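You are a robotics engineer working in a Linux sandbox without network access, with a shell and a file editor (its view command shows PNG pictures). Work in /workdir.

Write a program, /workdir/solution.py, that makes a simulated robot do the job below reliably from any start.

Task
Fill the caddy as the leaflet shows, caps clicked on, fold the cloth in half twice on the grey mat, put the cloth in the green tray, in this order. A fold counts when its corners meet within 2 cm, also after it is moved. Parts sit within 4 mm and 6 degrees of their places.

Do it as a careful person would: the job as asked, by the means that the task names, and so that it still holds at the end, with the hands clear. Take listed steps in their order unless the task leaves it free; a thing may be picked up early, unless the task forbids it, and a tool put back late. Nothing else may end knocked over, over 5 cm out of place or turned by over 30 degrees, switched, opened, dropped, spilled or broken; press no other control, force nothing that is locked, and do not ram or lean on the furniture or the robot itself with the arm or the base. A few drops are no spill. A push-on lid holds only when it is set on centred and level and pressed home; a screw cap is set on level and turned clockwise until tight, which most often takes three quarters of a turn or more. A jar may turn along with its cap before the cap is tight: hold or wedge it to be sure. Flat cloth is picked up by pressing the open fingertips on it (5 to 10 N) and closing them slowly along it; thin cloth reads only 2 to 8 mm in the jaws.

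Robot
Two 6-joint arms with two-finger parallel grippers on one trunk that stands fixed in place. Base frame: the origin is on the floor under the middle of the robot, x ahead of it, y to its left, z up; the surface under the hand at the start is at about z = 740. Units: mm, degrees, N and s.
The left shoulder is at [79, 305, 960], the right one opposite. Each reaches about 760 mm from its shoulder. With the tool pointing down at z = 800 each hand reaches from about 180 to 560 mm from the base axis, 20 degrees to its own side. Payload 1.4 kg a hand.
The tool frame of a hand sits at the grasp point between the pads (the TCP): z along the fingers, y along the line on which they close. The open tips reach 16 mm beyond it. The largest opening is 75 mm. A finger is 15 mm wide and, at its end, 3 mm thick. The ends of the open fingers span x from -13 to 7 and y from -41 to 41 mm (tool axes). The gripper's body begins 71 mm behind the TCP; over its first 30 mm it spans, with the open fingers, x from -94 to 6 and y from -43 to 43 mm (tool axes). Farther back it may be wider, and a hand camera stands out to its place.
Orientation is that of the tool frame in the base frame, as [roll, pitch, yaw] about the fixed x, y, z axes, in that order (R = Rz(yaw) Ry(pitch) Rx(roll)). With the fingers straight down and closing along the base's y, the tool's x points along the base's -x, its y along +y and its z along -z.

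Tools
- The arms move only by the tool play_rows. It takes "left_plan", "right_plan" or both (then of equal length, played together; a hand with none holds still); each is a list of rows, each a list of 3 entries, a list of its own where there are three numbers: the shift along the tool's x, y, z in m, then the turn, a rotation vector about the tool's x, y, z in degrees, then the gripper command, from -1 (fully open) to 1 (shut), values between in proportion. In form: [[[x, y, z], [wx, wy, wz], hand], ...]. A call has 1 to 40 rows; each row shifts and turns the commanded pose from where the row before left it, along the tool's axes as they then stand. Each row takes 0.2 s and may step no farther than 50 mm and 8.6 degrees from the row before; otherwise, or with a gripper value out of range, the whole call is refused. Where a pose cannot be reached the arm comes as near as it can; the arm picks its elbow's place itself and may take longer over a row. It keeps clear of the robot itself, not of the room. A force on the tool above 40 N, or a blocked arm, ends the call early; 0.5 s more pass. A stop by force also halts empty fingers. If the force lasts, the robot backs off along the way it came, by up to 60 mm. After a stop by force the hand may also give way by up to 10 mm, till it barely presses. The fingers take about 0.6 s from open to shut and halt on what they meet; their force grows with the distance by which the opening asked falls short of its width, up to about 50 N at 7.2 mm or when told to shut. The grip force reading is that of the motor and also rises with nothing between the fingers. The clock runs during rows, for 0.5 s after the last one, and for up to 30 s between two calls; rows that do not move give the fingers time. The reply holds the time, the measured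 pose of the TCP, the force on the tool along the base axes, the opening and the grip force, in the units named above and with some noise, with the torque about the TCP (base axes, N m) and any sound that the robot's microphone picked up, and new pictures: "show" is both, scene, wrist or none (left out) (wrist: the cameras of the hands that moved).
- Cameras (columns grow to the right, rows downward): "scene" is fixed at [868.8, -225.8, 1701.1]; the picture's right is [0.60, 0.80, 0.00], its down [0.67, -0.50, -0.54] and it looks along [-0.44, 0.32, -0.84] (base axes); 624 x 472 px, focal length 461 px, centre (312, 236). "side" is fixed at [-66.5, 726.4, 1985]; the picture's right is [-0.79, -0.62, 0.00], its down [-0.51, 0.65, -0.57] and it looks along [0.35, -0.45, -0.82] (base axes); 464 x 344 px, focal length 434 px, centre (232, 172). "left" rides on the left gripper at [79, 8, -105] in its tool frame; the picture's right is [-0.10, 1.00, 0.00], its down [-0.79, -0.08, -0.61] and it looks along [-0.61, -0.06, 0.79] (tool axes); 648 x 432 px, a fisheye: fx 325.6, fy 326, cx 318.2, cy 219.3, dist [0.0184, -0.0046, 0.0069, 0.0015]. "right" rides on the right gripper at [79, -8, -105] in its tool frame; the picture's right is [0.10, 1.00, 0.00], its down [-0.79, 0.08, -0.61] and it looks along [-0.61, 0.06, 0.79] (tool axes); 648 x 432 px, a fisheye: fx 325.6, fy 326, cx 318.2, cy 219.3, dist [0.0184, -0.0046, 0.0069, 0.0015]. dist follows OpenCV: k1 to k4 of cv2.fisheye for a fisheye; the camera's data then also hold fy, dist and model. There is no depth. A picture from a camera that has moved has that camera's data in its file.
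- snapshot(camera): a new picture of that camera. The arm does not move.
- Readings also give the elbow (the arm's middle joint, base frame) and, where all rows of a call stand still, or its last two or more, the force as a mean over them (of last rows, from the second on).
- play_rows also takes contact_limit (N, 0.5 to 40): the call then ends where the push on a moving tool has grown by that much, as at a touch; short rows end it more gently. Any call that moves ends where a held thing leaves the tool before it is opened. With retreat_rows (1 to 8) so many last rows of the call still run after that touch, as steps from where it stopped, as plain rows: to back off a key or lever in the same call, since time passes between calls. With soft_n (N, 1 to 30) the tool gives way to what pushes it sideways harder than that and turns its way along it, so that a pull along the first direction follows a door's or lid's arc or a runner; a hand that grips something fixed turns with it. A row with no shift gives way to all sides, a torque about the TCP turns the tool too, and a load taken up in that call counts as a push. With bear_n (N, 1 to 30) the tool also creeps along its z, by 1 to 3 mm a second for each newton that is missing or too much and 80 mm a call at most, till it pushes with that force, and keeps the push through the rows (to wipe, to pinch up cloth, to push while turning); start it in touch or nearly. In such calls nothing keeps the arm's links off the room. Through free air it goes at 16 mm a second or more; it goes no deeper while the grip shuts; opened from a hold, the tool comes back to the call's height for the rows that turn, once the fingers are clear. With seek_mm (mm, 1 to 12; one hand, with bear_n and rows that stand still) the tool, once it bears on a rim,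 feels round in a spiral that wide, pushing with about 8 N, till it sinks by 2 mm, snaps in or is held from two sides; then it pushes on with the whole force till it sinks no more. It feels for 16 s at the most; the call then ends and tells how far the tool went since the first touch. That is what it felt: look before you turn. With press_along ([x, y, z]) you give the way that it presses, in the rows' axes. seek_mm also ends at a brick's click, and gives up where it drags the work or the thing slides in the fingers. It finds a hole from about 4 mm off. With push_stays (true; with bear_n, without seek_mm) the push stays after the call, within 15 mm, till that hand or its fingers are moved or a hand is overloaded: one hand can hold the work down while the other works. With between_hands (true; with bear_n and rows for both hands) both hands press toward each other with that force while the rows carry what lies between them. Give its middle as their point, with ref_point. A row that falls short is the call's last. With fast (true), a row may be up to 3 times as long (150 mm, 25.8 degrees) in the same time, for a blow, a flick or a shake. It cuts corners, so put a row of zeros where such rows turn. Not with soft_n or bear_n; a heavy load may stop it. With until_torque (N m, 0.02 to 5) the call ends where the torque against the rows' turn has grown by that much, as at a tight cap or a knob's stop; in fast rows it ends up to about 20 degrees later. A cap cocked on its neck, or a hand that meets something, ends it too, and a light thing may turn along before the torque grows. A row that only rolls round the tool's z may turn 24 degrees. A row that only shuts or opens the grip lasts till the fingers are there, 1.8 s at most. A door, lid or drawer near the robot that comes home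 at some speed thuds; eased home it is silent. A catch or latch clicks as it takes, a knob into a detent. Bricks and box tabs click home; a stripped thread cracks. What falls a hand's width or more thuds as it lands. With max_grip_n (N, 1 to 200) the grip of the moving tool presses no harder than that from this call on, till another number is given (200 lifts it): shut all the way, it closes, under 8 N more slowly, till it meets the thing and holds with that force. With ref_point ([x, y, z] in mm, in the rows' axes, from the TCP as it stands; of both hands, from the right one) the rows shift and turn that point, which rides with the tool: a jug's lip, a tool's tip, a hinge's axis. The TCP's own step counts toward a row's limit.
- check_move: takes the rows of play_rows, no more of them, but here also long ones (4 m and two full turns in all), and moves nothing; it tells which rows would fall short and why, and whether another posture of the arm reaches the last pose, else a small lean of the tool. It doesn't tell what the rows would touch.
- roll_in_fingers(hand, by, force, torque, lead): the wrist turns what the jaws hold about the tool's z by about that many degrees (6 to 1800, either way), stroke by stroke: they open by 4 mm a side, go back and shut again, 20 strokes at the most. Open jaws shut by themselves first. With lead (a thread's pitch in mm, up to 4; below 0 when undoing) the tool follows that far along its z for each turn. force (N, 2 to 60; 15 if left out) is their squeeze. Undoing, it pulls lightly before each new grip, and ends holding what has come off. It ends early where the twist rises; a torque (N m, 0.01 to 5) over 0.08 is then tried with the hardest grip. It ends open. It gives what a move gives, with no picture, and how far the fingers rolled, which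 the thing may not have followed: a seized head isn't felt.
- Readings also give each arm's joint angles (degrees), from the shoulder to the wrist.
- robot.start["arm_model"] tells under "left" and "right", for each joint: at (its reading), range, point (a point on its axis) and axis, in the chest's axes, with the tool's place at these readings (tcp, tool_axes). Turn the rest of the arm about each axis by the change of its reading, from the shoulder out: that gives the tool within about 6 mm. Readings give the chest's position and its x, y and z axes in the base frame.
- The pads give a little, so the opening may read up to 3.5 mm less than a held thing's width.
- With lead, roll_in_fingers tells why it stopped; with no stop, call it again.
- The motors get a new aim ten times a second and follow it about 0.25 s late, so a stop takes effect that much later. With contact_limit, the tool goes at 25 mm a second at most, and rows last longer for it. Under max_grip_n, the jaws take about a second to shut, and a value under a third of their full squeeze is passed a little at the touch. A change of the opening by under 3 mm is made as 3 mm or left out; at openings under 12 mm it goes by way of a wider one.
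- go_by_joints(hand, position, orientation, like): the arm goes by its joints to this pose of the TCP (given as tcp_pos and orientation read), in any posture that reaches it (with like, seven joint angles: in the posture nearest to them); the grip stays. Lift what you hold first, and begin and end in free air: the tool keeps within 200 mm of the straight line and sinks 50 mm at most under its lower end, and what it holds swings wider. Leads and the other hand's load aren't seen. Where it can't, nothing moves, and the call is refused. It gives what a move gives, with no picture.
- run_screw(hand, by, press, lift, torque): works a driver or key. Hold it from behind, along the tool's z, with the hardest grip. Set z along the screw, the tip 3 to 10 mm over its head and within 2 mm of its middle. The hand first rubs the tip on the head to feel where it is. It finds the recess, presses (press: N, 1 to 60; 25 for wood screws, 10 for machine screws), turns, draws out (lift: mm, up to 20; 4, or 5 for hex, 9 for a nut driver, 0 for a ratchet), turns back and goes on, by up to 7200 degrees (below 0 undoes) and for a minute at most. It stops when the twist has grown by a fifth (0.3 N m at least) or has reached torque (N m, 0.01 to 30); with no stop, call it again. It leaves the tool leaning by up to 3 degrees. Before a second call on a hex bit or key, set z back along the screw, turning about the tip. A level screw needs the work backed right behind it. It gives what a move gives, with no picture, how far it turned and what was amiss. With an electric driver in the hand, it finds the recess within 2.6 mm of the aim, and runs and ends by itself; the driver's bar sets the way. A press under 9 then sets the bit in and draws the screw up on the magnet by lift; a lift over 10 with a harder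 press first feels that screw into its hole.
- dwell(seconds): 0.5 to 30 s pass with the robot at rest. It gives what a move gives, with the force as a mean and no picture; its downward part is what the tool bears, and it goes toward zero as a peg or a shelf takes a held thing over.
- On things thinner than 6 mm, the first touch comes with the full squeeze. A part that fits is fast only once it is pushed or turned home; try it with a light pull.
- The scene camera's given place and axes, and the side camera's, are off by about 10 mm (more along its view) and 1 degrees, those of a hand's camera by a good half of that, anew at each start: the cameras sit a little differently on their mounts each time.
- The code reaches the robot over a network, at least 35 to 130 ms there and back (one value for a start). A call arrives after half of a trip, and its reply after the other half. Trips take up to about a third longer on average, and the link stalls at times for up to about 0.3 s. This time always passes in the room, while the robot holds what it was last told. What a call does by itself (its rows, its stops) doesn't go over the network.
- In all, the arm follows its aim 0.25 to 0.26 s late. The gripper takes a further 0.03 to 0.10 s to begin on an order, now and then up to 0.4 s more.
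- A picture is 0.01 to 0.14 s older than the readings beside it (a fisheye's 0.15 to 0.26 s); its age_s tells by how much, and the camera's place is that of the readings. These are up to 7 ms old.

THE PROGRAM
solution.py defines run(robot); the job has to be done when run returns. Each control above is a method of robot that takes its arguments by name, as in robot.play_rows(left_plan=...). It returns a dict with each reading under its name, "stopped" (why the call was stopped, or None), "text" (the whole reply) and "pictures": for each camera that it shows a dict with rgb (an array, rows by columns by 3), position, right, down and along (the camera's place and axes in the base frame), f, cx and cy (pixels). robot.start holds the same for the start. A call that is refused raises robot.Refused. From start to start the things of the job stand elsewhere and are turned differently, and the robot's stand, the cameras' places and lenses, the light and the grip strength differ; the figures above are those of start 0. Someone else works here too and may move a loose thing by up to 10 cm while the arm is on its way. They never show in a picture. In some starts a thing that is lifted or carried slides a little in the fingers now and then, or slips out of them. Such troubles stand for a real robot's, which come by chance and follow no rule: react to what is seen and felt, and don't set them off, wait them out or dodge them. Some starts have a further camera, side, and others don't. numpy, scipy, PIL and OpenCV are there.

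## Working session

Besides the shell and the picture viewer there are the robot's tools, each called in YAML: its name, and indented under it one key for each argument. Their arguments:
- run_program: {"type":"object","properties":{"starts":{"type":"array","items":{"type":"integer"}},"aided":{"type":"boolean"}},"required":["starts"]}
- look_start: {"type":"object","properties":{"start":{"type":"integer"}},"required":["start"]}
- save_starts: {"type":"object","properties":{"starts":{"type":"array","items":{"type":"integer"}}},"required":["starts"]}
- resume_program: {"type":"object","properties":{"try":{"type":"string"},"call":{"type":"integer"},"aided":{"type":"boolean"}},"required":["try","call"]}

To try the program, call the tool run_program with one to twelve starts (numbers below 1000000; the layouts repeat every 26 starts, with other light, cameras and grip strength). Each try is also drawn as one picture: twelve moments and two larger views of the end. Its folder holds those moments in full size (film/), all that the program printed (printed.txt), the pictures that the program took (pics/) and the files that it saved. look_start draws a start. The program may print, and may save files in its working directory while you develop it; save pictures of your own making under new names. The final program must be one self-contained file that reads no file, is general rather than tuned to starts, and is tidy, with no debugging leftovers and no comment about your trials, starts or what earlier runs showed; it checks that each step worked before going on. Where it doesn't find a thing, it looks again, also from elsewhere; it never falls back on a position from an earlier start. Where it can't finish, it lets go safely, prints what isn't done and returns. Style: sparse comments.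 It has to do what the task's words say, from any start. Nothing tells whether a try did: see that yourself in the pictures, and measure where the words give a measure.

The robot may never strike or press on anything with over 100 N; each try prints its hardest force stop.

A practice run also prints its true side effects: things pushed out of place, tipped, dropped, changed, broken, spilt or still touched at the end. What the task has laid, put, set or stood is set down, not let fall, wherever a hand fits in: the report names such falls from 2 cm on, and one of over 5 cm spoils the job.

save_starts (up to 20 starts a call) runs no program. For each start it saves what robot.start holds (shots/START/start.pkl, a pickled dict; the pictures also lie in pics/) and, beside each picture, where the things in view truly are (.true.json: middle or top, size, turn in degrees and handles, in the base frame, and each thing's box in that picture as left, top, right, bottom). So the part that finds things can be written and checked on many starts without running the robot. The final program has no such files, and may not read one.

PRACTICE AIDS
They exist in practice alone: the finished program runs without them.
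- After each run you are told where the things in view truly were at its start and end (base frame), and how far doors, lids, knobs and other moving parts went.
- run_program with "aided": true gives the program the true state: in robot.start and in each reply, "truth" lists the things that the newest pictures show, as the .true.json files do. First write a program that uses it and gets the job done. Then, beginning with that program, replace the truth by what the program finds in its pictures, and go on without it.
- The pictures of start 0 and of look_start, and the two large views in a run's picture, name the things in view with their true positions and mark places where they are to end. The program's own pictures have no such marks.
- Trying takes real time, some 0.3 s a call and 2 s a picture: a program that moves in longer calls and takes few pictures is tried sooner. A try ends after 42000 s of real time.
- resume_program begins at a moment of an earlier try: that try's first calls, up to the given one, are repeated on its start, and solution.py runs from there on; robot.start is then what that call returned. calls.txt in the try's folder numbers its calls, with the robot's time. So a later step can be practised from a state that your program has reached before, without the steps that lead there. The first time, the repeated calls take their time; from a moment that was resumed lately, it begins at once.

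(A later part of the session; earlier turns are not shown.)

```bash
cd /workdir && wc -l src/*.py && cat src/l_pinch.py
```

```text
   116 src/a_kin.py
   109 src/b_shapes.py
   130 src/c_arm.py
   178 src/d_view.py
   155 src/e_calib.py
   238 src/f_things.py
   146 src/g_motion.py
   105 src/h_survey.py
   193 src/i_plan.py
   326 src/j_hands.py
   145 src/k_caddy.py
   217 src/l_pinch.py
   353 src/m_cloth.py
    39 src/n_run.py
  2450 total
TIP = np.array([.75, 0, 16])
LEANS = range(-30, 61, 3)
HELD = 1.1
THICK = {1: 1.5, 2: 2.2, 4: 3.3}
PRESS = {1: (2, 8), 2: (1.5, 3.5), 4: (3.5, 10)}


def fingertip(R):
    """The lowest point of the shut fingers, in the tool's axes."""
    return TIP + np.multiply.outer(np.clip(R[..., 2, 0] / .1, -1, 1), [-6.25, 0, 0])


def slant(tool):
    return float(np.degrees(np.arccos(-tool.R[2, 2])))


def level(spot, z=MAT):
    return np.r_[spot[:2], z]


def cloth_corner(views, rough, one, other, z, radius=40.):
    """Where the cloth's edges that face the two directions meet near a spot; None if that is out of sight."""
    grid = Map(rough[0] - 2 * radius, rough[0] + 2 * radius, rough[1] - 2 * radius, rough[1] + 2 * radius, 1.)
    layers = tint(grid.layers(views, z), 'cloth')
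    blue = cv2.morphologyEx(np.uint8(cv2.GaussianBlur(np.float32(consensus(layers)), (0, 0), .8) > .5), cv2.MORPH_OPEN, np.ones((3, 3), np.uint8))
    _, labels, stats, _ = cv2.connectedComponentsWithStats(blue)
    if stats[1:, 4].max(initial=0) < 500:
        return None
    points = grid.spots(z)[labels == 1 + stats[1:, 4].argmax()]
    tip = points[(points @ (one + other)).argmax()]
    near = points[norm(points - tip) < 20] - tip
    corner = tip + one * np.percentile(near @ one, 99.5) + other * np.percentile(near @ other, 99.5)
    unseen = np.isnan(layers).all(0)[norm(grid.xy - corner[:2]) < 5]
    return None if unseen.any() or norm((corner - rough)[:2]) > radius else level(corner)


def top_corner(view, rough, out):
    """The tip of the pack's top layer near a corner that points a way, by the shade along its edges; None if it is not seen."""
    grid = Map(-80, 25, -80, 25, .5)
    spots = rough + grid.spots(8) @ rot(2, 45 - bearing(out))
    colour, seen = sample(view.colour, view.pixels(spots)), view.sees(spots)
    shade, blue = np.log(colour.sum(-1) + .05), cv2.GaussianBlur(np.float32(tint(colour, 'cloth')), (0, 0), 1.5)
    offsets = Map(-36, 36.1, -36, 36.1, .5).xy
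    smear = lambda image, weight: cv2.filter2D(np.float32(image), -1, np.float32(share(weight)))

    def edge(across, along):
        band = lambda image, at: smear(image, np.exp(-((across - at) / .8) ** 2 - (along / 4) ** 2))
        step = band(shade, -1.2) - band(shade, 1.2) - .3 * (band(shade, -4) - band(shade, 4))
        on_cloth = band(blue, 2.5) ** 2
        sure = (np.clip((step - .012) / .04, 0, 1) * on_cloth + .45 * (1 - on_cloth)) * band(blue, -2) ** 2 * (band(seen, 0) > .99)
        return smear(sure, np.exp(-(across / .6) ** 2 + along / 25) * (along < 0))

    one, other = (np.max([edge(*np.moveaxis(axes @ rot(2, angle)[:2, :2], -1, 0)) for angle in range(-21, 22, 3)], 0) for axes in (offsets, offsets[..., ::-1]))
    score = (2 * np.sqrt(np.abs(one * other)) - .003 * grid.xy.sum(-1)) * (norm(grid.xy + 8) < 32)
    return level(spots.reshape(-1, 3)[score.argmax()], rough[2]) if score.max() > .6 else None


def blueness(view, spots):
    """The share of the spots in sight that have the cloth's colour."""
    seen = view.sees(spots)
    return float(np.sum(tint(sample(view.colour, view.pixels(spots)), 'cloth') * seen) / max(seen.sum(), 1))


class Pincher(Filler):
    """Picks up, carries and smooths cloth."""

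    def tip(self, arm):
        return (arm.tool() * Pose(TIP)).p

    def off_mat(self, spot):
        return np.abs(self.mat.inv().carry(spot[None])[0, :2]).max() - MAT_HALF

    def ground(self, spot):
        return MAT if self.off_mat(spot) < 4 else TABLE

    def posture(self, arm, spot, way, facing, leans=LEANS, pitch=0., width=40., also=(), twists=(0,), apart=True, skip=(), lean=0.):
        """A pose that brings the fingertips to a spot, closing along the way, tilted and twisted as little as reach and room allow.

        The same axes must also serve at the given shifts from the spot."""
        leaned, pitched, twisted = np.array(list(product(leans, range(-39, 64, 3), twists)), float).T
        R = turn(np.outer(twisted, UP)) @ turn(np.outer(-leaned, np.cross(UP, way))) @ aim(bearing(way) + 90 * facing, pitched)
        tools = Pose(spot - R @ TIP + 6.25 * np.abs(R[:, 2, :1]) * UP, R)
        cost = (leaned - lean) ** 2 + .4 * (pitched - pitch) ** 2 + .5 * twisted ** 2 + (twisted / 6.5) ** 4
        joints = [arm.joints(tools.shifted(shift)) for shift in [0 * UP, *also]]
        good = np.nonzero(np.all([slack(q) >= 4 for q in joints], 0))[0]
        good = good[np.argsort(cost[good])][:800]
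        for q in joints * bool(len(good)):
            balls = arm.balls(q[good], width)
            height = np.where(balls[..., 3] > 0, balls[..., 2] - balls[..., 3] - MAT - 15, np.inf).min(-1)
            room = np.minimum(gap(self.obstacles(arm, skip)[1:], balls, 15), height + 5)
            if apart:
                room = np.minimum(room, gap(self.other(arm).solids(), balls, 55) - 40)
            cost[good] += np.where(room > 4, 3 * (15 - room) ** 2, np.inf)
        if np.isinf(cost[good].min(initial=np.inf)):
            raise Stuck('the cloth is out of reach')
        return tools[good[cost[good].argmin()]]

    def carry(self, vias, step=15., width=None, free=True):
        """Takes each arm straight from pose to pose, all in step, while the fingers may open to a width."""
        paths, last = {arm: [] for arm in vias}, {arm: arm.tool() for arm in vias}
        for goals in zip(*vias.values()):
            n = int(max(max(norm(goal.p - last[arm].p) / step, norm(turn_of(last[arm].R.T @ goal.R)) / 5) for arm, goal in zip(vias, goals))) + 1
            for arm, goal in zip(vias, goals):
                path = arm.joints(last[arm].toward(goal, np.arange(n + 1) / n))
                good = np.nonzero(slack(path) > -3)[0]
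                if not len(good):
                    raise Stuck('the cloth is out of reach')
                paths[arm] += list(resample(path[good], np.interp(np.arange(1, n + 1), good, np.arange(len(good)))))
                last[arm] = goal
        if width is None:
            self.follow({arm: np.array(path) for arm, path in paths.items()}, free)
        else:
            self.play({arm: arm.orders(path) for arm, path in paths.items()}, [arm.grip] + [jaw(opening) for opening in np.linspace(13, width, len(paths[arm]) - 1)])

    def touch(self, arm, tool, force, point=None):
        """Lowers the fingertips to a pose and presses with them."""
        point = fingertip(tool.R) if point is None else point
        self.carry({arm: [tool.shifted(12 * UP)]}, 20)
        self.settle(arm, tool.p + tool.R @ point + 10 * UP, point, 1.2)
        self.nudge(arm, -11 * UP, point, free=False)
        self.play({arm: np.linspace(arm.order, self.bearing_on(arm, force, point), 4)[1:]})

    def sideways(self, arm, shift):
        """The change of the motor orders that shifts the fingertips a little."""
        return np.r_[np.linalg.solve(arm.levers(fingertip(arm.tool().R))[:, :3], shift), 0, 0, 0]

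    def astride(self, arm, edge, way, facing, depth, layers):
        """The pose and opening with one fingertip outside an edge and the other so deep on the cloth, both clear of the mat's rim."""
        out = min(range(6, 23, 4), key=lambda out: -4 < self.off_mat(edge - out * way) < 10)
        depth = min(range(depth, min(depth + 17, 72 - out), 4) or [72 - out], key=lambda depth: -3 < self.off_mat(edge + depth * way) < 12)
        outer, inner, width = self.ground(edge - out * way), self.ground(edge + depth * way) + THICK[layers], depth + out
        spot = level(edge + way * (depth - out) / 2, (outer + inner) / 2)
        tool = self.posture(arm, spot, way, facing, [np.degrees((inner - outer) / width)], width=width, also=[40 * UP, way * width / 2])
        return tool.shifted(level(tool.R[:, 0], 0) * np.clip(15 * tool.R[2, 0], -4.5, 4.5)), width

    def rise(self, arm, height=35.):
        goal = self.tip(arm) + height * UP
        for _ in range(3):
            with suppress(Halted):
                return self.nudge(arm, goal - self.tip(arm), TIP, 3)

    def hover(self, arm, tool, width):
        self.grip(arm, width, max_grip_n=200)
        self.travel(arm, arm.joints(tool.shifted(40 * UP)))

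    def watch(self, arm, spot, offset=200 * UP):
        """A picture of a spot from about so far off, past the open fingers."""
        draw = lambda low, high: self.chance.uniform(low, high, 4000)
        R = turn(np.degrees(np.arccos(unit(offset)[2])) * unit(np.cross(UP, offset))) @ aim(draw(-180, 180), draw(-40, 5), draw(-22, 22))
        offsets = -norm(offset) * R @ SIGHT
        q = arm.joints(Pose(spot + offsets - R @ arm.mount.p, R))
        cost, good = norm((q - arm.q) * EFFORT) / 6 + norm(offsets - offset), np.nonzero(slack(q) > 5)[0]
        good = good[np.argsort(cost[good])][:300]
        if len(good):
            balls = arm.balls(q[good], OPEN)
            good = good[(gap(self.obstacles(arm), balls) > 12) & (gap(self.other(arm).solids(), balls, 50) > 40)]
        if not len(good):
            raise Stuck('no camera can be brought over the cloth')
        self.travel(arm, q[good[0]])
        self.grip(arm, OPEN)
        return self.look(arm)

    def drag(self, goals):
        """Slides fingertips that bear on the cloth."""
        for _ in range(3):
            misses = {arm: level(goal - self.tip(arm), 0) for arm, goal in goals.items()}
            orders = {arm: arm.order + np.outer([.33, .67, 1], self.sideways(arm, miss)) for arm, miss in misses.items() if norm(miss) > 2.5}
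            if orders:
                self.play(orders)

    def pat(self, arm, spot, out, force=3.5, shift=0 * UP):
        """Presses the shut fingers on the cloth, and slides its top layer along."""
        tool = self.posture(arm, spot, np.cross(UP, out), -1, [0], 8, 0, [40 * UP, shift], (0, -8, 8, -16, 16))
        self.hover(arm, tool, 0)
        self.touch(arm, tool, -force * UP)
        self.drag({arm: self.tip(arm) + shift})
        self.relax(arm)
        self.rise(arm)

    def scoop(self, arm, tool, way, layers):
        """The inner finger holds the cloth down while the outer one sweeps the edge up against it; tells whether that caught it.

        The hand's lean keeps the outer finger on the ground, also up the mat's edge."""
        self.touch(arm, tool, PRESS[layers] @ np.array([way, -UP]))
        self.fingers(arm, way)  # dev
        widths, tool = np.r_[np.linspace(arm.opening, 13, int(arm.opening / 5)), 0, 0, 0], arm.tool()
        pin = self.tip(arm) + way * arm.opening / 2
        drops = [self.ground(pin) + THICK[layers] - self.ground(pin - (width - 6 * (width < widths[0])) * way) for width in widths]
        leans = np.degrees(drops / np.maximum(widths, 16) - drops[0] / widths[0]).clip(max=90 * (layers > 1 or drops[0] > THICK[1] + 1))
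        tools = Pose(pin - np.outer(widths / 2, way), turn(np.outer(leans, np.cross(way, UP))) @ tool.R) * Pose(-TIP)
        changes = arm.joints(tools) - arm.joints(tool)
        if not np.isfinite(changes).all():
            changes = np.outer((widths[0] - widths) / 2, self.sideways(arm, way))
        with suppress(Slipped):
            self.play({arm: arm.order + changes[1:]}, [arm.grip] + [jaw(width) for width in widths[1:-1]])
        self.fingers(arm, way)  # dev
        return self.clinch(arm)

    def straddle(self, arm, tool, force):
        """Both fingers slide over the ground and gather what lies between them; tells whether they hold it."""
        self.touch(arm, tool, -7 * UP)
        self.play({arm: np.linspace(arm.order, self.bearing_on(arm, -force * UP, fingertip(tool.R)), 3)[1:]})
        self.fingers(arm, tool.R[:, 1])  # dev
        widths = np.r_[np.linspace(arm.opening, 13, int(arm.opening / 6))[1:], 0, 0]
        with suppress(Slipped):
            self.play({arm: [arm.order] * len(widths)}, [jaw(width) for width in widths])
        self.fingers(arm, tool.R[:, 1])  # dev
        return self.clinch(arm)

    def clinch(self, arm):
        """Sees that the fingers are shut, and stops pressing down; tells whether they hold cloth."""
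        if arm.opening > 5:
            self.grip(arm, 0)
        arm.grasp = self.tip(arm)
        with suppress(Slipped):
            self.relax(arm)
        return HELD < arm.opening < 9
```

```bash
cd /workdir && cat src/m_cloth.py
```

```text
SIDE = 308.
HAND = {'left': 1, 'right': -1}
PEEL = [(-178, 80, 50, 40), (-130, 98, 52, 5), (-66, 68, 46, -35), (-20, 20, 26, -45)]
WALL = Pose([-99.5, 0, 14])


class Folder(Pincher):
    """Folds the cloth and puts it into the tray."""

    def near_corners(self):
        """The left and the right corner of the edge that faces the robot."""
        views, (x, y, _) = [], self.mat.p
        for arm in self.arms * 3:
            views += self.tour(arm, self.on_mat(-80, 60 * HAND[arm.side]), 4)
            with suppress(Stuck):
                outline, cut = cloth_outline(views, Map(x - 260, x + 300, y - 320, y + 320, 2), MAT + 2)
                corners = corners_of(outline)
                left, right = map(level, np.roll(corners, -np.argmax(corners @ [-1, 1]), 0)[:2])
                if not cut.any() and abs(norm(left - right) - SIDE) < 25:
                    self.park(arm)
                    return {self.left: left, self.right: right}
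        raise Stuck('the cloth was not found lying open')

    def holding(self, arm, spot, way, pitch=0., also=(), lean=0.):
        """The pose that brings the held cloth to a spot."""
        pose = lambda shifts: self.posture(arm, spot, way, arm.facing, range(-60, 61, 3), pitch, 10, shifts, range(-40, 41, 10), False, lean=lean)
        with suppress(Stuck):
            return pose(also)
        return pose(())

    def pick(self, arm, corner, edges, depth, layers, facings):
        """Looks at a corner, whose edges face two ways, and scoops it up; returns its place and whether it is held."""
        def place():
            options = []
            for twist, facing in product(range(-40, 41, 8), facings):
                with suppress(Stuck):
                    way = rot(2, twist) @ -unit(sum(edges))
                    tool, width = self.astride(arm, corner, way, facing, depth, layers)
                    options.append((slant(tool) ** 2 + .7 * (layers * twist) ** 2 + 500 * (facing != facings[0]), facing, tool, way, width))
            if not options:
                raise Stuck('the cloth is out of reach')
            _, arm.facing, *stance = min(options, key=lambda option: option[0])
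            return stance

        for aside in (0, 30, 0, -30, 0):
            tool, _, width = place()
            with suppress(Stuck):
                self.hover(arm, tool.shifted(abs(aside) * UP - aside * level(tool.R[:, 0], 0)), width)
            view = self.look(arm)
            seen = cloth_corner([view], corner, *edges, self.ground(corner) + 2 * layers - 1, 60)
            self.tell('end ' + arm.side, seen, view)  # dev
            if seen is not None:
                miss = seen - corner
                corner = seen if layers == 1 else corner + miss * min(.4, 4 / max(norm(miss), 1))
                if not aside and (layers > 1 or norm(miss) < 15):
                    break
        facings = [arm.facing]
        tool, way, width = place()
        if jaw(width) != arm.grip:
            self.grip(arm, width)
        return corner, way, self.scoop(arm, tool, way, layers)

    def unroll(self, hinges, layers):
        """Sets the held pleats down, each at a spot and facing a way; the front finger lets go, and the rear one combs and presses them flat.

        Rubbing a tip back and forth on the soft pack bends its crease the other way, so that it stays down."""
        low, wide = 4 + 3 * layers, 42
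        tools = {arm: self.holding(arm, spot + low * UP, way, also=[(norm(self.insets[arm]) + 6 + 4 * layers) * way], lean=K('lean', 6)) for arm, (spot, way) in hinges.items()}
        rears = {arm: TIP - [0, np.copysign(wide / 2, tools[arm].R[:, 1] @ way), 0] for arm, (_, way) in hinges.items()}

        def poses(short, *ups):
            return {arm: [(tools[arm] * Pose(TIP - rears[arm])).shifted(max(norm(self.insets[arm]) - short, 0) * way + up * UP) for up in ups]
                    for arm, (_, way) in hinges.items()}

        self.carry({arm: [tool] for arm, tool in tools.items()}, free=False)
        for arm, tool in tools.items():
            self.settle(arm, (tool * Pose(TIP)).p, TIP, 1.5, 2)
        self.tell('laid%.0f' % slant(tool)); self.rear('laid', hinges)  # dev
        self.carry(poses(np.inf, 1), 6, wide)
        self.rear('open', hinges)  # dev
        for short, rub in K('combs', ((17, 9), (8, 9))) if layers > 1 else ((12, 0),):
            self.carry(poses(short, 1, 1, 1 - low), 5, free=False)
            self.play({arm: np.linspace(arm.order, self.bearing_on(arm, -K('iron', 1.5) * UP, rears[arm]), 4)[1:] for arm in hinges})
            self.rear('iron', hinges)  # dev
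            starts = {arm: self.tip(arm) for arm in hinges}
            for on in (-rub, rub / 4):
                self.drag({arm: starts[arm] + on * way for arm, (_, way) in hinges.items()})
            self.rear('rub', hinges) if rub else 0  # dev
            self.carry(poses(short, 3, 3), 5, free=False)
        self.carry(poses(short, 38), 12, free=False)
        self.rear('up', hinges, layers > 1)  # dev

    def take_corners(self, corners):
        """Each hand takes a near corner and they pull the edge between them taut."""
        axes = rot(2, bearing(corners[self.left] - corners[self.right]) - 90)
        (ahead, left, _), insets = axes.T, {}
        for more in (0, 4, 12, 12, 24):
            for arm in [arm for arm in self.arms if arm not in insets]:
                hand = HAND[arm.side]
                corners[arm], _, held = self.pick(arm, corners[arm], (-ahead, hand * left), K('h', 30) - 2 * hand + more, 1, (-hand, hand))
                if held:
                    insets[arm] = level(arm.grasp - corners[arm], 0) @ axes
                else:
                    self.rise(arm)
            if len(insets) == 2:
                down = {arm: arm.tool() for arm in self.arms}
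                with suppress(Slipped):
                    self.carry({arm: [down[arm].shifted(30 * UP + HAND[arm.side] * left * shift) for shift in (0, 12)] for arm in self.arms}, free=False)
                log('   insets', *[v[:2].round() for v in insets.values()], 'span %.0f' % ((self.tip(self.left) - self.tip(self.right)) @ left))  # dev
                insets = {arm: inset for arm, inset in insets.items() if arm.opening > HELD}
                if len(insets) == 2:
                    self.insets, self.span = insets, norm(self.tip(self.left) - self.tip(self.right))
                    return
                self.carry({arm: [down[arm].shifted((3 if arm in insets else 30) * UP)] for arm in self.arms})
        raise Stuck('a corner of the cloth could not be picked up')

    def site(self):
        """Where the cloth's far edge is to lie, and the arm that then best reaches both its ends."""
        options = []
        for arm, x, y, yaw in product(self.arms, (15, 0, -15, -30), (-8, 7, 22), (0, -10, 10)):
            edge = self.mat * flat(x, y, 0, yaw)
            left, right = edge.carry(np.array([[0, SIDE / 2, 0], [0, -SIDE / 2, 0]]))
            tilt = lambda arm, spot, yaw, facing, *leans: slant(self.posture(arm, spot, edge.R @ heading(yaw), facing, *leans, width=60, twists=(-15, 0, 15)))
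            cost = (x / 6) ** 4 + .3 * (y - 7) ** 2 + 2 * yaw ** 2 + 4 * max(445 - min(left[0], right[0]), 0) ** 2 + .7 * max(right[0] - 520, 0) ** 2
            with suppress(Stuck):
                if all(cost < option[0] for option in options):
                    tilts = np.array([tilt(self.left, left + 20 * heading(60), 45, -1), 2.5 * tilt(arm, left, -135, 1, [0]), tilt(arm, right, -45, 1)])
                    options.append((cost + tilts @ tilts, edge, arm))
        return min(options, key=lambda option: option[0], default=(0, self.mat, self.left))[1:]

    def far_corners(self, corners, radius):
        left = unit(corners[self.left] - corners[self.right])
        for arm in self.arms:
            view = self.look(arm)
            seen = cloth_corner([view], corners[arm], np.cross(left, UP), HAND[arm.side] * left, MAT + 1, radius)
            self.tell('far ' + arm.side, seen, view)  # dev
            corners[arm] = corners[arm] if seen is None else seen
        log('  at', *(self.mat.inv().carry(np.array(list(corners.values())))[:, :2].round()))  # dev
        return Pose(sum(corners.values()) / 2, rot(2, bearing(corners[self.left] - corners[self.right]) - 90))

    def stretched(self, edge, back, up, yaw):
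        """Where each hand holds its corner, and the way it faces, so far back and up from where the held edge is to lie."""
        return {arm: ((edge * Pose([-back - self.insets[arm][0], HAND[arm.side] * self.span / 2 - K('bias', 3), up])).p,
                      edge.R @ heading(HAND[arm.side] * yaw)) for arm in self.arms}

    def spread(self, edge, *vias):
        self.carry({arm: [self.holding(arm, *self.stretched(edge, *via)[arm]) for via in vias] for arm in self.arms}, 12, free=False)

    def fold_once(self):
        """Both hands take the near corners, draw the cloth to the near part of the mat and lay them on the far ones."""
        self.fixtures[0] = box(-2000, 2000, -2000, 2000, 0, TABLE + 22)
        goal, self.peeler = self.site()
        log('   site', (self.mat.inv() * goal).p[:2], round(bearing(goal.R[:, 0])), self.peeler.side)  # dev
        self.take_corners(self.near_corners())
        goal = goal * flat(-5, 6, 0, 5)
        corners = {arm: (goal * Pose([20, HAND[arm.side] * SIDE / 2, 0])).p for arm in self.arms}
        self.spread(goal, (50, 235, 0))
        miss = (goal.inv() * self.far_corners(corners, 70)).p
        self.spread(goal * flat(-np.clip(miss[0], 10, 70), -np.clip(miss[1], -30, 30), 0), (50, 235, 0), (105, 165, 0))
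        self.spread(self.far_corners(corners, 70), (135, 130, 10), (65, 62, 32))
        edge = self.far_corners(corners, 40)
        self.spread(edge, (20, 22, 45))
        self.unroll(self.stretched(edge, K('short', 4), 0, 45), 1)
        self.ends = corners
        self.tell('opened')  # dev
        for arm, end in ((self.right, self.right), (self.peeler, self.left)):
            self.even_up(arm, corners[end], (edge.R[:, 0], HAND[end.side] * edge.R[:, 1]), K('in1', 9), K('close1', 7))

    def fold_again(self):
        """One hand peels the left end over: first toward the crease, which flips the end, then out to the right corners."""
        arm, corner, target = self.peeler, self.ends[self.left], self.ends[self.right]
        across = unit(target - corner)
        ahead = np.cross(UP, across)
        self.park(self.other(arm))
        for depth in K('deep', (35, 46, 48)):
            corner, way, held = self.pick(arm, corner, (ahead, -across), depth, 2, [1])
            down = arm.tool()
            self.carry({arm: [down.shifted(22 * UP + 5 * way), self.holding(arm, level(arm.grasp + 42 * way, MAT + 38), way)]}, 12)
            view = self.look(arm)
            self.tell('raised', None, view)  # dev
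            if held and not self.left_behind(view, corner + 25 * way, way):
                break
            self.carry({arm: [down.shifted(22 * UP + 5 * way), down.shifted(2 * UP)]}, 8, free=False)
            self.carry({arm: [down.shifted(4 * UP - way * depth / 2)]}, 5, depth)
            self.rise(arm)
        else:
            raise Stuck('the two left corners could not be picked up')
        inset = self.insets[arm] = level(arm.grasp - corner, 0)
        hinge = target + (inset @ ahead + K('hx', -2)) * ahead - (inset @ across - K('hy', 0)) * across
        log('   inset %.0f %.0f' % (inset @ ahead, inset @ across))  # dev
        self.carry({arm: [self.holding(arm, hinge + on * across - back * ahead + up * UP, rot(2, -yaw) @ across) for on, back, up, yaw in K('peel', PEEL)]}, K('step', 12))
        self.unroll({arm: (hinge, unit(across + ahead))}, 2)
        self.stack = target, (ahead, across)
        self.even_up(self.right, *self.stack, K('in2', -1), K('close', 6))

    def even_up(self, arm, corner, edges, inset, leeway):
        """Slides the top layer till its tip lies on the corner below, so far inside it."""
        out = unit(sum(edges))
        self.park(self.other(arm))
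        with suppress(Stuck):
            for tries_left in range(K('slides', 4), -1, -1):
                view = self.watch(arm, corner - 15 * out)
                outmost, top = cloth_corner([view], corner, *edges, corner[2] + 3, 30), top_corner(view, corner, out)
                self.tell('above', None, view); C = self.corners(); lo, hi = (2, 3) if norm(C[0] - C[1]) < 150 else (3, 0) if norm(C[3] - corner) < 100 else (2, 1)  # dev
                uv = lambda p: None if p is None else (np.array([out, np.cross(UP, out)]) @ (p - C[lo])).round()  # dev
                log('    c%d%d' % (lo, hi), uv(corner), 'outmost', uv(outmost), 'top', uv(top), uv(C[hi])); top = level(C[hi], corner[2]) if K('truth', 0) else top  # dev
                if top is None or not tries_left:
                    break
                jutting = 0 if outmost is None or norm(outmost - top) < 8 else max((outmost - corner) @ out - 6, 0)
                shift = corner + np.clip((top - corner) @ out, -inset - jutting, -inset) * out - top
                if norm(shift) < leeway:
                    break
                self.pat(arm, top - 28 * out + 4 * UP, out, K('fs', 1.), shift * min(1, 18 / norm(shift)))

    def left_behind(self, view, corner, inward):
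        """Tells whether a picture still shows cloth where a corner lay."""
        spots = corner + np.concatenate([depth * rot(2, np.arange(-30, 31, 10)) @ unit(inward) for depth in (12, 15, 18)])
        log('   blue %.2f' % blueness(view, spots), view.sees(spots).sum())  # dev
        return blueness(view, spots) > .5

    def tray_place(self):
        return flat(*self.tray.pose.p[:2], TABLE, (bearing(self.tray.pose.R[:, 0]) + 45) % 90 - 45)

    def tray_grip(self, place, goal):
        """The poses in which the right hand holds the tray's near wall before and after it has slid, and turned as far as may be."""
        arm, options, shift = self.right, [], goal.p - place.p
        for facing in (1, -1):
            with suppress(Stuck):
                tool = self.posture(arm, (place * WALL).p, place.R[:, 0], facing, also=[40 * UP, 1.1 * shift, shift + 40 * UP], width=26, skip=[self.tray])
                for part in (1, .5, 0):
                    end = Pose(goal.p, rot(2, part * bearing(goal.R[:, 0] @ place.R)) @ place.R) * place.inv() * tool
                    options += [(slant(tool) - 60 * part - 5 * facing, tool, end)] * bool(slack(arm.joints(end)) > 2)
        if not options:
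            raise Stuck('the tray is out of reach')
        return min(options, key=lambda option: option[0])[1:]

    def shift_tray(self, goal):
        arm = self.right
        for attempt in range(5):
            self.park(self.left)
            place = self.tray_place()
            if norm(goal.p - place.p) < 22 + 2 * attempt and abs(bearing(goal.R[:, 0] @ place.R)) < 11 + 3 * attempt:
                return
            tool, end = self.tray_grip(place, goal)
            self.grip(arm, 26)
            self.travel(arm, arm.joints(tool * Pose(-35 * UP)))
            self.settle(arm, (tool * Pose(TIP - 30 * UP)).p, TIP, 2)
            with suppress(Halted):
                self.glide(arm, tool, 10)
                self.grip(arm, 0, 6, max_grip_n=12)
                self.glide(arm, end, 8, False)
            self.tray.pose = (end * tool.inv() * self.tray.pose).shifted(level(self.tip(arm) - (end * Pose(TIP)).p, 0))
            self.grip(arm, 26)
            self.glide(arm, arm.tool() * Pose(-40 * UP))
            self.find(self.tray)
            log('   tray tilt %.0f' % slant(tool), (self.tray_place().p - goal.p)[:2].round(), '%.0f -> %.0f (%.0f)' % tuple(bearing(p.R[:, 0]) for p in (place, self.tray_place(), goal)))  # dev
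        raise Stuck('the tray could not be slid along')

    def dock(self, corner):
        """A place for the tray beside the mat, within reach and with its diagonal toward the pack."""
        y = self.on_mat(0, -322)[1]
        easy, utmost = SHOULDER['right'][0] + np.sqrt(np.square([490, 512]) - (y - SHOULDER['right'][1]) ** 2)
        x = np.clip(self.tray.pose.p[0], min(corner[0] + 70, easy), np.clip(corner[0] + 70, easy, utmost))
        return flat(x, y, TABLE, np.clip(.4 * (bearing([x, y] - corner[:2]) + 45), -14, 0))

    def trailing(self, spot, way, vias):
        """Poses, so far back and up from a spot, in which the right hand holds the corners along the slope of the pack behind them."""
        return [self.holding(self.right, spot - back * way + up * UP, np.cross(UP, way), pitch=K('pitch', 27) + up * K('slope', .25)) for back, up in vias]

    def all_lifted(self, corner, edges):
        """The left camera looks under the lifted corners for one that has stayed."""
        out, stayed = unit(sum(edges)), False
        with suppress(Stuck):
            view = self.watch(self.left, corner, 80 * edges[0] - 330 * edges[1] + 250 * UP)
            self.tell('lifted', None, view)  # dev
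            stayed = self.left_behind(view, corner - 6 * out, rot(2, -12) @ -out)
        self.park(self.left)
        return not stayed

    def nip(self, corner, edges):
        """The right hand takes the very tips of the corners between its fingers, which twists them but leaves no crease."""
        arm, out = self.right, unit(sum(edges))
        arm.facing = -1
        grip = lambda spot, width: self.posture(arm, spot, np.cross(UP, out), -1, [0], K('pitch', 27), width, [40 * UP], (0, -8, 8, -16, 16))
        for depth, force in zip(K('d', (6, 9, 12, 16)), (3.5, 6, 8, 8)):
            spot = corner - depth * out
            self.hover(arm, grip(spot, 70), 70)
            view = self.look(arm)
            outmost = cloth_corner([view], corner, *edges, MAT + 5)
            self.tell('stack', [corner] + [outmost] * (outmost is not None), view)  # dev
            width = 56 if outmost is None else np.clip(26 + 2.83 * max(edges @ (outmost - spot)), 50, 72)
            self.grip(arm, width)
            if self.straddle(arm, grip(spot, width), force):
                self.tell('gripped')  # dev
                down, lift = arm.tool(), self.trailing(level(self.tip(arm)), out, K('lift', [(0, 20), (6, 45), (20, 70)]))
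                with suppress(Slipped):
                    self.carry({arm: lift}, 8)
                    if arm.opening > HELD and self.all_lifted(corner, edges):
                        return
                    self.carry({arm: lift[::-1] + [down.shifted(2 * UP)]}, 8, free=False)
            self.carry({arm: [arm.tool()] * 4}, 5, 45)
            self.rise(arm)
        raise Stuck('the corners of the pack could not be picked up')

    def tow(self):
        """Draws the pack low over the rim into the tray, so that the upper layers ride along, and lets go."""
        arm, start, tray = self.right, level(self.tip(self.right), TABLE + 4), self.tray_place()
        way = tray.R @ heading(-45)
        skew = bearing(tray.p + 112 * way - start) - bearing(way)
        spot = level(tray.p + K('corner', 110) * rot(2, np.clip(skew / 4, -3, 3)) @ way, TABLE + 4)
        last, high = rot(2, -skew / 3) @ way, K('high', 75)
        first = spot - 105 * last - start
        log('   drape skew %.0f' % skew, 'tilt %.0f' % slant(self.trailing(spot, way, [(0, 7)])[0]))  # dev
        self.carry({arm: self.trailing(start, unit(first), [(-25, high), (20 - norm(first), high)])
                    + self.trailing(spot, last, [(85, high - 15), (30, 35)]) + self.trailing(spot, way, [(0, K('drop', 7))])}, 12)
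        self.turned = rot(2, bearing(way) + skew / 4 + 45)  # dev
        self.tell('down')  # dev
        self.grip(arm, 28)
        spot = level(self.tip(arm), TABLE + 4)
        self.carry({arm: self.trailing(spot, way, [(0, 22), (0, 57)])})
        self.tell('freed')  # dev
        return spot, way

    def flatten(self, corner, out):
        """Pats the corners down if they stand up, which shows from a slant, and evens them up."""
        edges = rot(2, np.array([45, -45])) @ out
        for back in K('pats', (20, 12)):
            views = [self.watch(self.right, corner, offset) for offset in (170 * (UP - out), 200 * UP)]
            tips = [cloth_corner([view], corner, *edges, corner[2], 60) for view in views]
            self.tell('aslant', None, views[0])  # dev
            if any(tip is None for tip in tips):
                return
            slopes = [(tip - view.pose.p) @ out / (view.pose.p - corner)[2] for tip, view in zip(tips, views)]
            height = (tips[1] - tips[0]) @ out / (slopes[1] - slopes[0])
            log('    height %.0f' % height, (self.corners()[[2, 1, 0, 3], 2] - corner[2]).round())  # dev
            if height < K('stand', 17):
                return self.even_up(self.right, level(tips[1], corner[2]), edges, K('in3', 6), K('close3', 11))
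            self.pat(self.right, corner - back * out + 3 * UP, out)
            self.tell('patted')  # dev

    def stow(self):
        """The right hand draws the tray within reach, tows the pack into it and slides it back."""
        corner, edges = self.stack
        self.find(self.tray)
        home = self.tray_place()
        self.shift_tray(self.dock(corner))
        self.nip(corner, edges)
        corner, out = self.tow()
        with suppress(Stuck):
            self.flatten(corner, out)
        self.shift_tray(home)
        if blueness(self.find(self.tray), self.tray.pose.carry(circle(0, 0, 8, 45))) < .8:
            raise Stuck('the cloth does not lie in the tray')
```

```bash
cd /workdir && cat src/g_motion.py && cat src/c_arm.py && cat src/n_run.py
```

```text
PARK = {'left': np.array([10., -28., 98., 85., 0., 0.]), 'right': np.array([-25., -28., 98., 85., 0., 0.])}
EFFORT = np.array([1.5, 1.5, 1., .7, .7, .4])
ROBOT = [box(-100, 170, -430, 430, 785, 860), rod(860, 1800, 50)] + [rod(-100, 40, 62).at(Pose(p)) for p in SHOULDER.values()]


def jaw(width):
    return float(np.clip(1 - 2 * width / OPEN, -1, 1))


def resample(values, times):
    return np.stack([np.interp(times, np.arange(len(values)), column) for column in np.transpose(values)], -1)


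class Motion:
    """Moves the arms among the obstacles."""

    def __init__(self, robot):
        self.robot = robot
        self.left, self.right = self.arms = [Arm(side, robot.start) for side in ('left', 'right')]
        self.fixtures, self.things = [], []
        self.chance = np.random.default_rng(1)
        self.snaps = 0

    def other(self, arm):
        return self.right if arm is self.left else self.left

    def scenery(self, skip=()):
        return [solid for thing in self.things if thing not in skip and all(thing is not arm.held for arm in self.arms)
                for solid in thing.solids()]

    def obstacles(self, arm, skip=()):
        return self.fixtures + [solid.at(arm.base) for solid in ROBOT] + self.scenery(skip)

    def play(self, orders, grips=None, **options):
        """Sends each arm its motor orders, cut into rows that the robot accepts."""
        if not all(np.isfinite(o).all() for o in orders.values()):
            raise Stuck('a pose is out of reach')
        orders = {arm: np.clip(o, Q_LOW + .3, Q_HIGH - .3) for arm, o in orders.items()}
        sizes = [np.maximum(norm(shift) / 42, norm(swing) / 7.5) for shift, swing in (arm.steps(o) for arm, o in orders.items())]
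        times = np.concatenate([k + np.arange(1, n + 1) / n for k, n in enumerate(np.max(sizes, 0).astype(int) + 1)])
        rows = {arm: resample(np.c_[np.r_[[arm.order], o], np.r_[arm.grip, [arm.grip] * len(o) if grips is None else grips]], times)
                for arm, o in orders.items()}
        for part in np.array_split(np.arange(len(times)), (len(times) + 39) // 40):
            plans = {arm.side + '_plan': arm.rows(r[part, :6], r[part, 6]) for arm, r in rows.items()}
            try:
                reply = self.robot.play_rows(**plans, **options)
            except self.robot.Refused as refusal:
                raise Stuck(str(refusal))
            self.snaps += any(line.startswith('heard') and ('snap' in line or 'click' in line) for line in reply['text'].splitlines())
            for arm, r in rows.items():
                arm.order, arm.grip = r[part[-1], :6], r[part[-1], 6]
                arm.read(reply)
            if reply['stopped'] or 'fell short' in reply['text'] or 'out of reach' in reply['text']:
                for arm in rows:
                    arm.order = arm.q.copy()
                raise (Slipped if 'held thing' in reply['text'] else Halted)(reply['stopped'] or 'a pose was out of reach')
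        return reply

    def follow(self, paths, free=True):
        """Takes the arms along paths of joint angles; in free air, what they miss corrects the next orders."""
        self.play({arm: arm.orders(path) for arm, path in paths.items()})
        for arm, path in paths.items():
            if free:
                arm.order = arm.order + .4 * np.clip(arm.q - path[-1], -1.5, 1.5)

    def glide(self, arm, goal, step=20., free=True):
        path = arm.line(goal, step)
        if slack(path).min() < -1:
            raise Stuck('a straight move is out of reach')
        self.follow({arm: path}, free)

    def nudge(self, arm, shift, point=(0., 0., 0.), rows=1, free=True):
        """Shifts a point of the tool a little, by the three strong joints, which move more finely than the wrist."""
        change = np.linalg.solve(arm.levers(point)[:, :3], shift)
        moved = np.r_[np.abs(change) > .025, [False] * 3]
        path = arm.q + np.outer(np.arange(1, rows + 1) / rows, np.r_[change, 0, 0, 0] * moved)
        self.play({arm: np.where(moved, arm.orders(path), arm.order)})
        if free:
            arm.order = arm.order + .5 * moved * np.clip(arm.q - path[-1], -1, 1)

    def settle(self, arm, target, point=(0., 0., 0.), within=.7, tries=4):
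        for _ in range(tries):
            miss = target - (arm.tool() * Pose(point)).p
            if norm(miss * [1, 1, .5]) < within:
                break
            self.nudge(arm, miss, point, int(norm(miss) / 10) + 1)

    def grip(self, arm, width, rows=4, **options):
        for _ in range(3):
            with suppress(Halted):
                return self.play({arm: [arm.order] * rows}, [jaw(width)] * rows, **options)
        raise Stuck('the fingers do not move')

    def bearing_on(self, arm, force, point):
        """Motor orders with which a point of the tool pushes with a force on what it touches."""
        give = np.degrees(force @ arm.levers(point)) / STIFFNESS
        arm.lead = np.sign(give)
        return arm.q + give + STICTION * np.tanh(give / .3)

    def look(self, arm):
        reply = self.play({arm: [arm.order]}, show='wrist')
        return View(arm, reply['pictures'][arm.side]['rgb'])

    def route(self, arm, goal, margin=25.):
        """Joint angles to pass on a free way to the goal."""
        solids, load = self.obstacles(arm) + self.other(arm).solids(), arm.load()
        ends = np.array([arm.q, goal])
        tools = arm.tool(ends)
        near = gap(solids, arm.balls(ends, arm.opening, load), margin)
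        if near[1] < -8:
            raise Stuck('something is in the way of the arm')

        def clear(q):
            way = norm(arm.tool(q).p[:, None] - tools.p)
            need = np.minimum((near + .2 * way).min(1), margin) - 2
            return (gap(solids, arm.balls(q, arm.opening, load), margin) >= need) & (slack(q) >= min(0, slack(ends).min()))

        nodes = [ends - [0, lift, 0, 0, 0, 0] for lift in (5, 10, 17, 25, 35)]
        nodes += [arm.joints(tools.shifted(way * d)) for d in (30, 70, 130) for way in (UP, -tools.R[..., 2], UP - tools.R[..., 2])]
        nodes += [np.c_[ends[:, 0], [PARK[arm.side][1:]] * 2]]
        nodes += [ends - [0, 12, 0, 0, 0, 0] + self.chance.normal(0, 12, (2, 6)) / EFFORT for _ in range(20)]
        nodes = np.concatenate(nodes)
        nodes = nodes[slack(nodes) > 0]
        nodes = np.r_[ends, nodes[clear(nodes)]]
        cost, passed = norm((nodes[:, None] - nodes) * EFFORT) + 4, set()
        while True:
            length, before = sparse.csgraph.dijkstra(cost, False, 1, True)
            if np.isinf(length[0]):
                raise Stuck('there is no free way for the arm')
            way = [0]
            while way[-1] != 1:
                way.append(before[way[-1]])
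            for a, b in zip(way, way[1:]):
                if (a, b) not in passed and not clear(np.linspace(nodes[a], nodes[b], int(cost[a, b] / 1.5) + 2)).all():
                    cost[a, b] = cost[b, a] = 0
                    break
                passed.add((a, b))
            else:
                return nodes[way[1:]]

    def travel(self, arm, goal):
        if np.abs(goal - arm.q).max() > 1:
            self.follow({arm: arm.sweep(self.route(arm, goal))})

    def park(self, arm):
        self.travel(arm, PARK[arm.side])
FLEX = np.array([0., .035, .065, .13, .35, 0.])
BACKLASH = .11
STICTION = np.array([.24, .25, .2, .15, .15, .15])
STIFFNESS = np.radians([80e3, 80e3, 80e3, 10e3, 10e3, 10e3])
LINK_MASS = [0., 1.47, .98, .47, .4, .8]
OPEN = 75.


class Stuck(Exception):
    """A step that did not work."""


class Lost(Stuck):
    """A thing that is nowhere to be seen."""


class Halted(Stuck):
    """A move that ended early."""


class Slipped(Halted):
    """A thing that has left the fingers."""


def joint_axes(frames):
    return [frame[..., k] for frame, k in zip(frames, (2, 1, 1, 1, 2, 0))]


def droop(side, q):
    """Degrees by which the links hang off their motors under their own weight."""
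    origins, frames, _, _ = chain(side, q)
    centres = [origins[0], (origins[1] + origins[2]) / 2, (origins[2] + origins[3]) / 2 + 20 * frames[2][..., 2],
               (origins[3] + origins[4]) / 2, origins[4] + 20 * frames[4][..., 0], origins[4] + frames[5] @ [80., 0., -10.]]
    torque = np.stack([sum(np.sum(np.cross(centres[k] - origins[j], -.00981 * LINK_MASS[k] * UP) * axis, -1)
                           for k in range(j, 6)) for j, axis in enumerate(joint_axes(frames))], -1)
    return FLEX * torque + BACKLASH * np.tanh(torque / .05)


class Arm:
    """One arm. Its joint angles are those of the motors; its poses are true ones, as far as it is calibrated."""

    def __init__(self, side, reply):
        self.side = side
        self.offsets = np.zeros(6)
        self.mount = Pose(*MOUNT[side])
        self.base = Pose()
        self.lens = Lens(reply['pictures'][side])
        self.lead = np.zeros(6)
        self.grip = -1.
        self.held = self.hold = self.grasp = None
        self.read(reply)
        self.order = self.q.copy()

    def read(self, reply):
        self.q = inverse(self.side, *pose_of(reply, self.side))
        if not np.all(np.abs(self.q - joints_of(reply, self.side)) < 3):
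            self.q = joints_of(reply, self.side)
        self.q[0] -= BACKLASH * self.lead[0]
        self.opening = reply[self.side + '_grip_width']
        self.force = np.array(reply.get(self.side + '_mean force', reply[self.side + '_ft_force']), float)

    def tool(self, q=None):
        q = self.q if q is None else q
        return self.base * Pose(*forward(self.side, q + self.offsets + droop(self.side, q)))

    def joints(self, tool):
        local = (self.base.inv() * tool)[...]
        q = inverse(self.side, local.p, local.R) - self.offsets
        return q - droop(self.side, q - droop(self.side, q))

    def balls(self, q, opening, load=None):
        """Balls that cover the arm from the elbow on, and what it holds."""
        origins, frames, _, _ = chain(self.side, q + self.offsets)
        fore = [origins[2] + frames[2] @ [x, 0., z] for x, z in ((0, 0), (60, 55), (120, 60), (180, 60), (245, 60))]
        centres = self.base.carry(np.stack(fore + [origins[4], origins[4] + 55 * frames[4][..., 2]], -2))
        radii = np.broadcast_to(np.array([48., 38, 36, 36, 44, 44, 42])[:, None], centres.shape[:-1] + (1,))
        hand = hand_balls(self.side, opening)
        hand = hand if load is None else np.r_[hand, load]
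        return np.concatenate([carry_balls(self.tool(q), hand), np.concatenate([centres, radii], -1)], -2)

    def load(self):
        return carry_balls(self.hold, self.held.shape.balls) if self.held else None

    def solids(self):
        """The arm as an obstacle for the other one."""
        balls, half = self.balls(self.q, self.opening)[-8:], self.opening / 2
        balls = np.r_[balls, [[*(balls[1, :3] + SHOULDER[self.side]) / 2, 70]]]
        hand = [box(-97, 9, -47, 47, -103, -69), box(0, 97, -26, 26, -123, -87)]
        hand += [box(x, 7, -half - thick, half + thick, z - 18, z) for x, thick, z in ((-24, 5, 16), (-43, 12, -2), (-62, 19, -20), (-88, 27, -38), (-88, 27, -52))]
        return [Solid(Pose(centre), [0, 0, 0], pad=r) for *centre, r in balls] + [solid.at(self.tool()) for solid in hand]

    def levers(self, point, q=None):
        """Millimetres that a point of the tool moves for a degree of each joint."""
        q = self.q if q is None else q
        return ((self.tool(q + .01 * np.eye(6)) * Pose(point)).p - (self.tool(q) * Pose(point)).p).T / .01

    def line(self, goal, step=25., start=None):
        start = start or self.tool()
        n = int(max(norm(goal.p - start.p) / step, norm(turn_of(start.R.T @ goal.R)) / 5)) + 1
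        return self.joints(start.toward(goal, np.arange(1, n + 1) / n))

    def sweep(self, vias, step=30.):
        """A path through joint space, in steps that rows can take."""
        path, start = [], self.q
        for via in vias:
            poses = self.tool(np.linspace(start, via, 25))
            shift = norm(np.diff(poses.p, axis=0)).max()
            swing = norm(turn_of(np.swapaxes(poses.R[:-1], 1, 2) @ poses.R[1:])).max()
            ticks = np.linspace(0, 1, int(24 * max(shift / step, swing / 6)) + 2)
            path += list(start + np.outer(np.r_[ticks[1] / 2, ticks[1:-1], 1 - ticks[1] / 3, 1], via - start))
            start = via

    def orders(self, path):
        """Motor orders for a path: each joint is led by as much as friction keeps it back."""
        orders, last = [], self.q
        for q in path:
            moved = np.abs(q - last) > .02
            self.lead = np.where(moved, np.sign(q - last), self.lead)
            last = np.where(moved, q, last)
            orders.append(last + STICTION * self.lead)
        return np.array(orders)

    def steps(self, orders):
        poses = Pose(*forward(self.side, np.r_[[self.order], orders]))
        steps = poses[:-1].inv() * poses[1:]
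        return steps.p, turn_of(steps.R)

    def rows(self, orders, grips):
        return [[(p / 1000).tolist(), w.tolist(), float(g)] for p, w, g in zip(*self.steps(orders), grips)]
class Job(Folder):
    def survey(self):
        self.calibrate()
        self.furnish()

    def clear_off(self):
        for arm in self.arms:
            with suppress(Stuck):
                self.park(arm)
        self.park(self.left)

    def give_up(self):
        """Sets down whatever the hands hold, and takes them away."""
        self.rescue()
        arms = [arm for arm in self.arms if not arm.held and HELD < arm.opening < 9]
        with suppress(Stuck):
            if arms:
                self.carry({arm: [arm.tool().shifted((MAT + 35 - self.tip(arm)[2]) * UP)] for arm in arms})
        for arm in arms:
            with suppress(Stuck):
                self.grip(arm, 40)
                self.rise(arm)
        with suppress(Stuck):
            self.clear_off()


def run(robot):
    job = Job(robot)
    steps = {'finding the things': job.survey, 'filling the caddy': job.fill, 'the first fold': job.fold_once,
             'the second fold': job.fold_again, 'putting the cloth into the tray': job.stow}
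    for k, step in enumerate(steps.values()):
        try:
            step()
            job.clear_off()
        except Stuck as trouble:
            job.give_up()
            print(f'Stopped, as {trouble}. Not done: ' + ', '.join(list(steps)[k:]))
            return
    print('Done')
```

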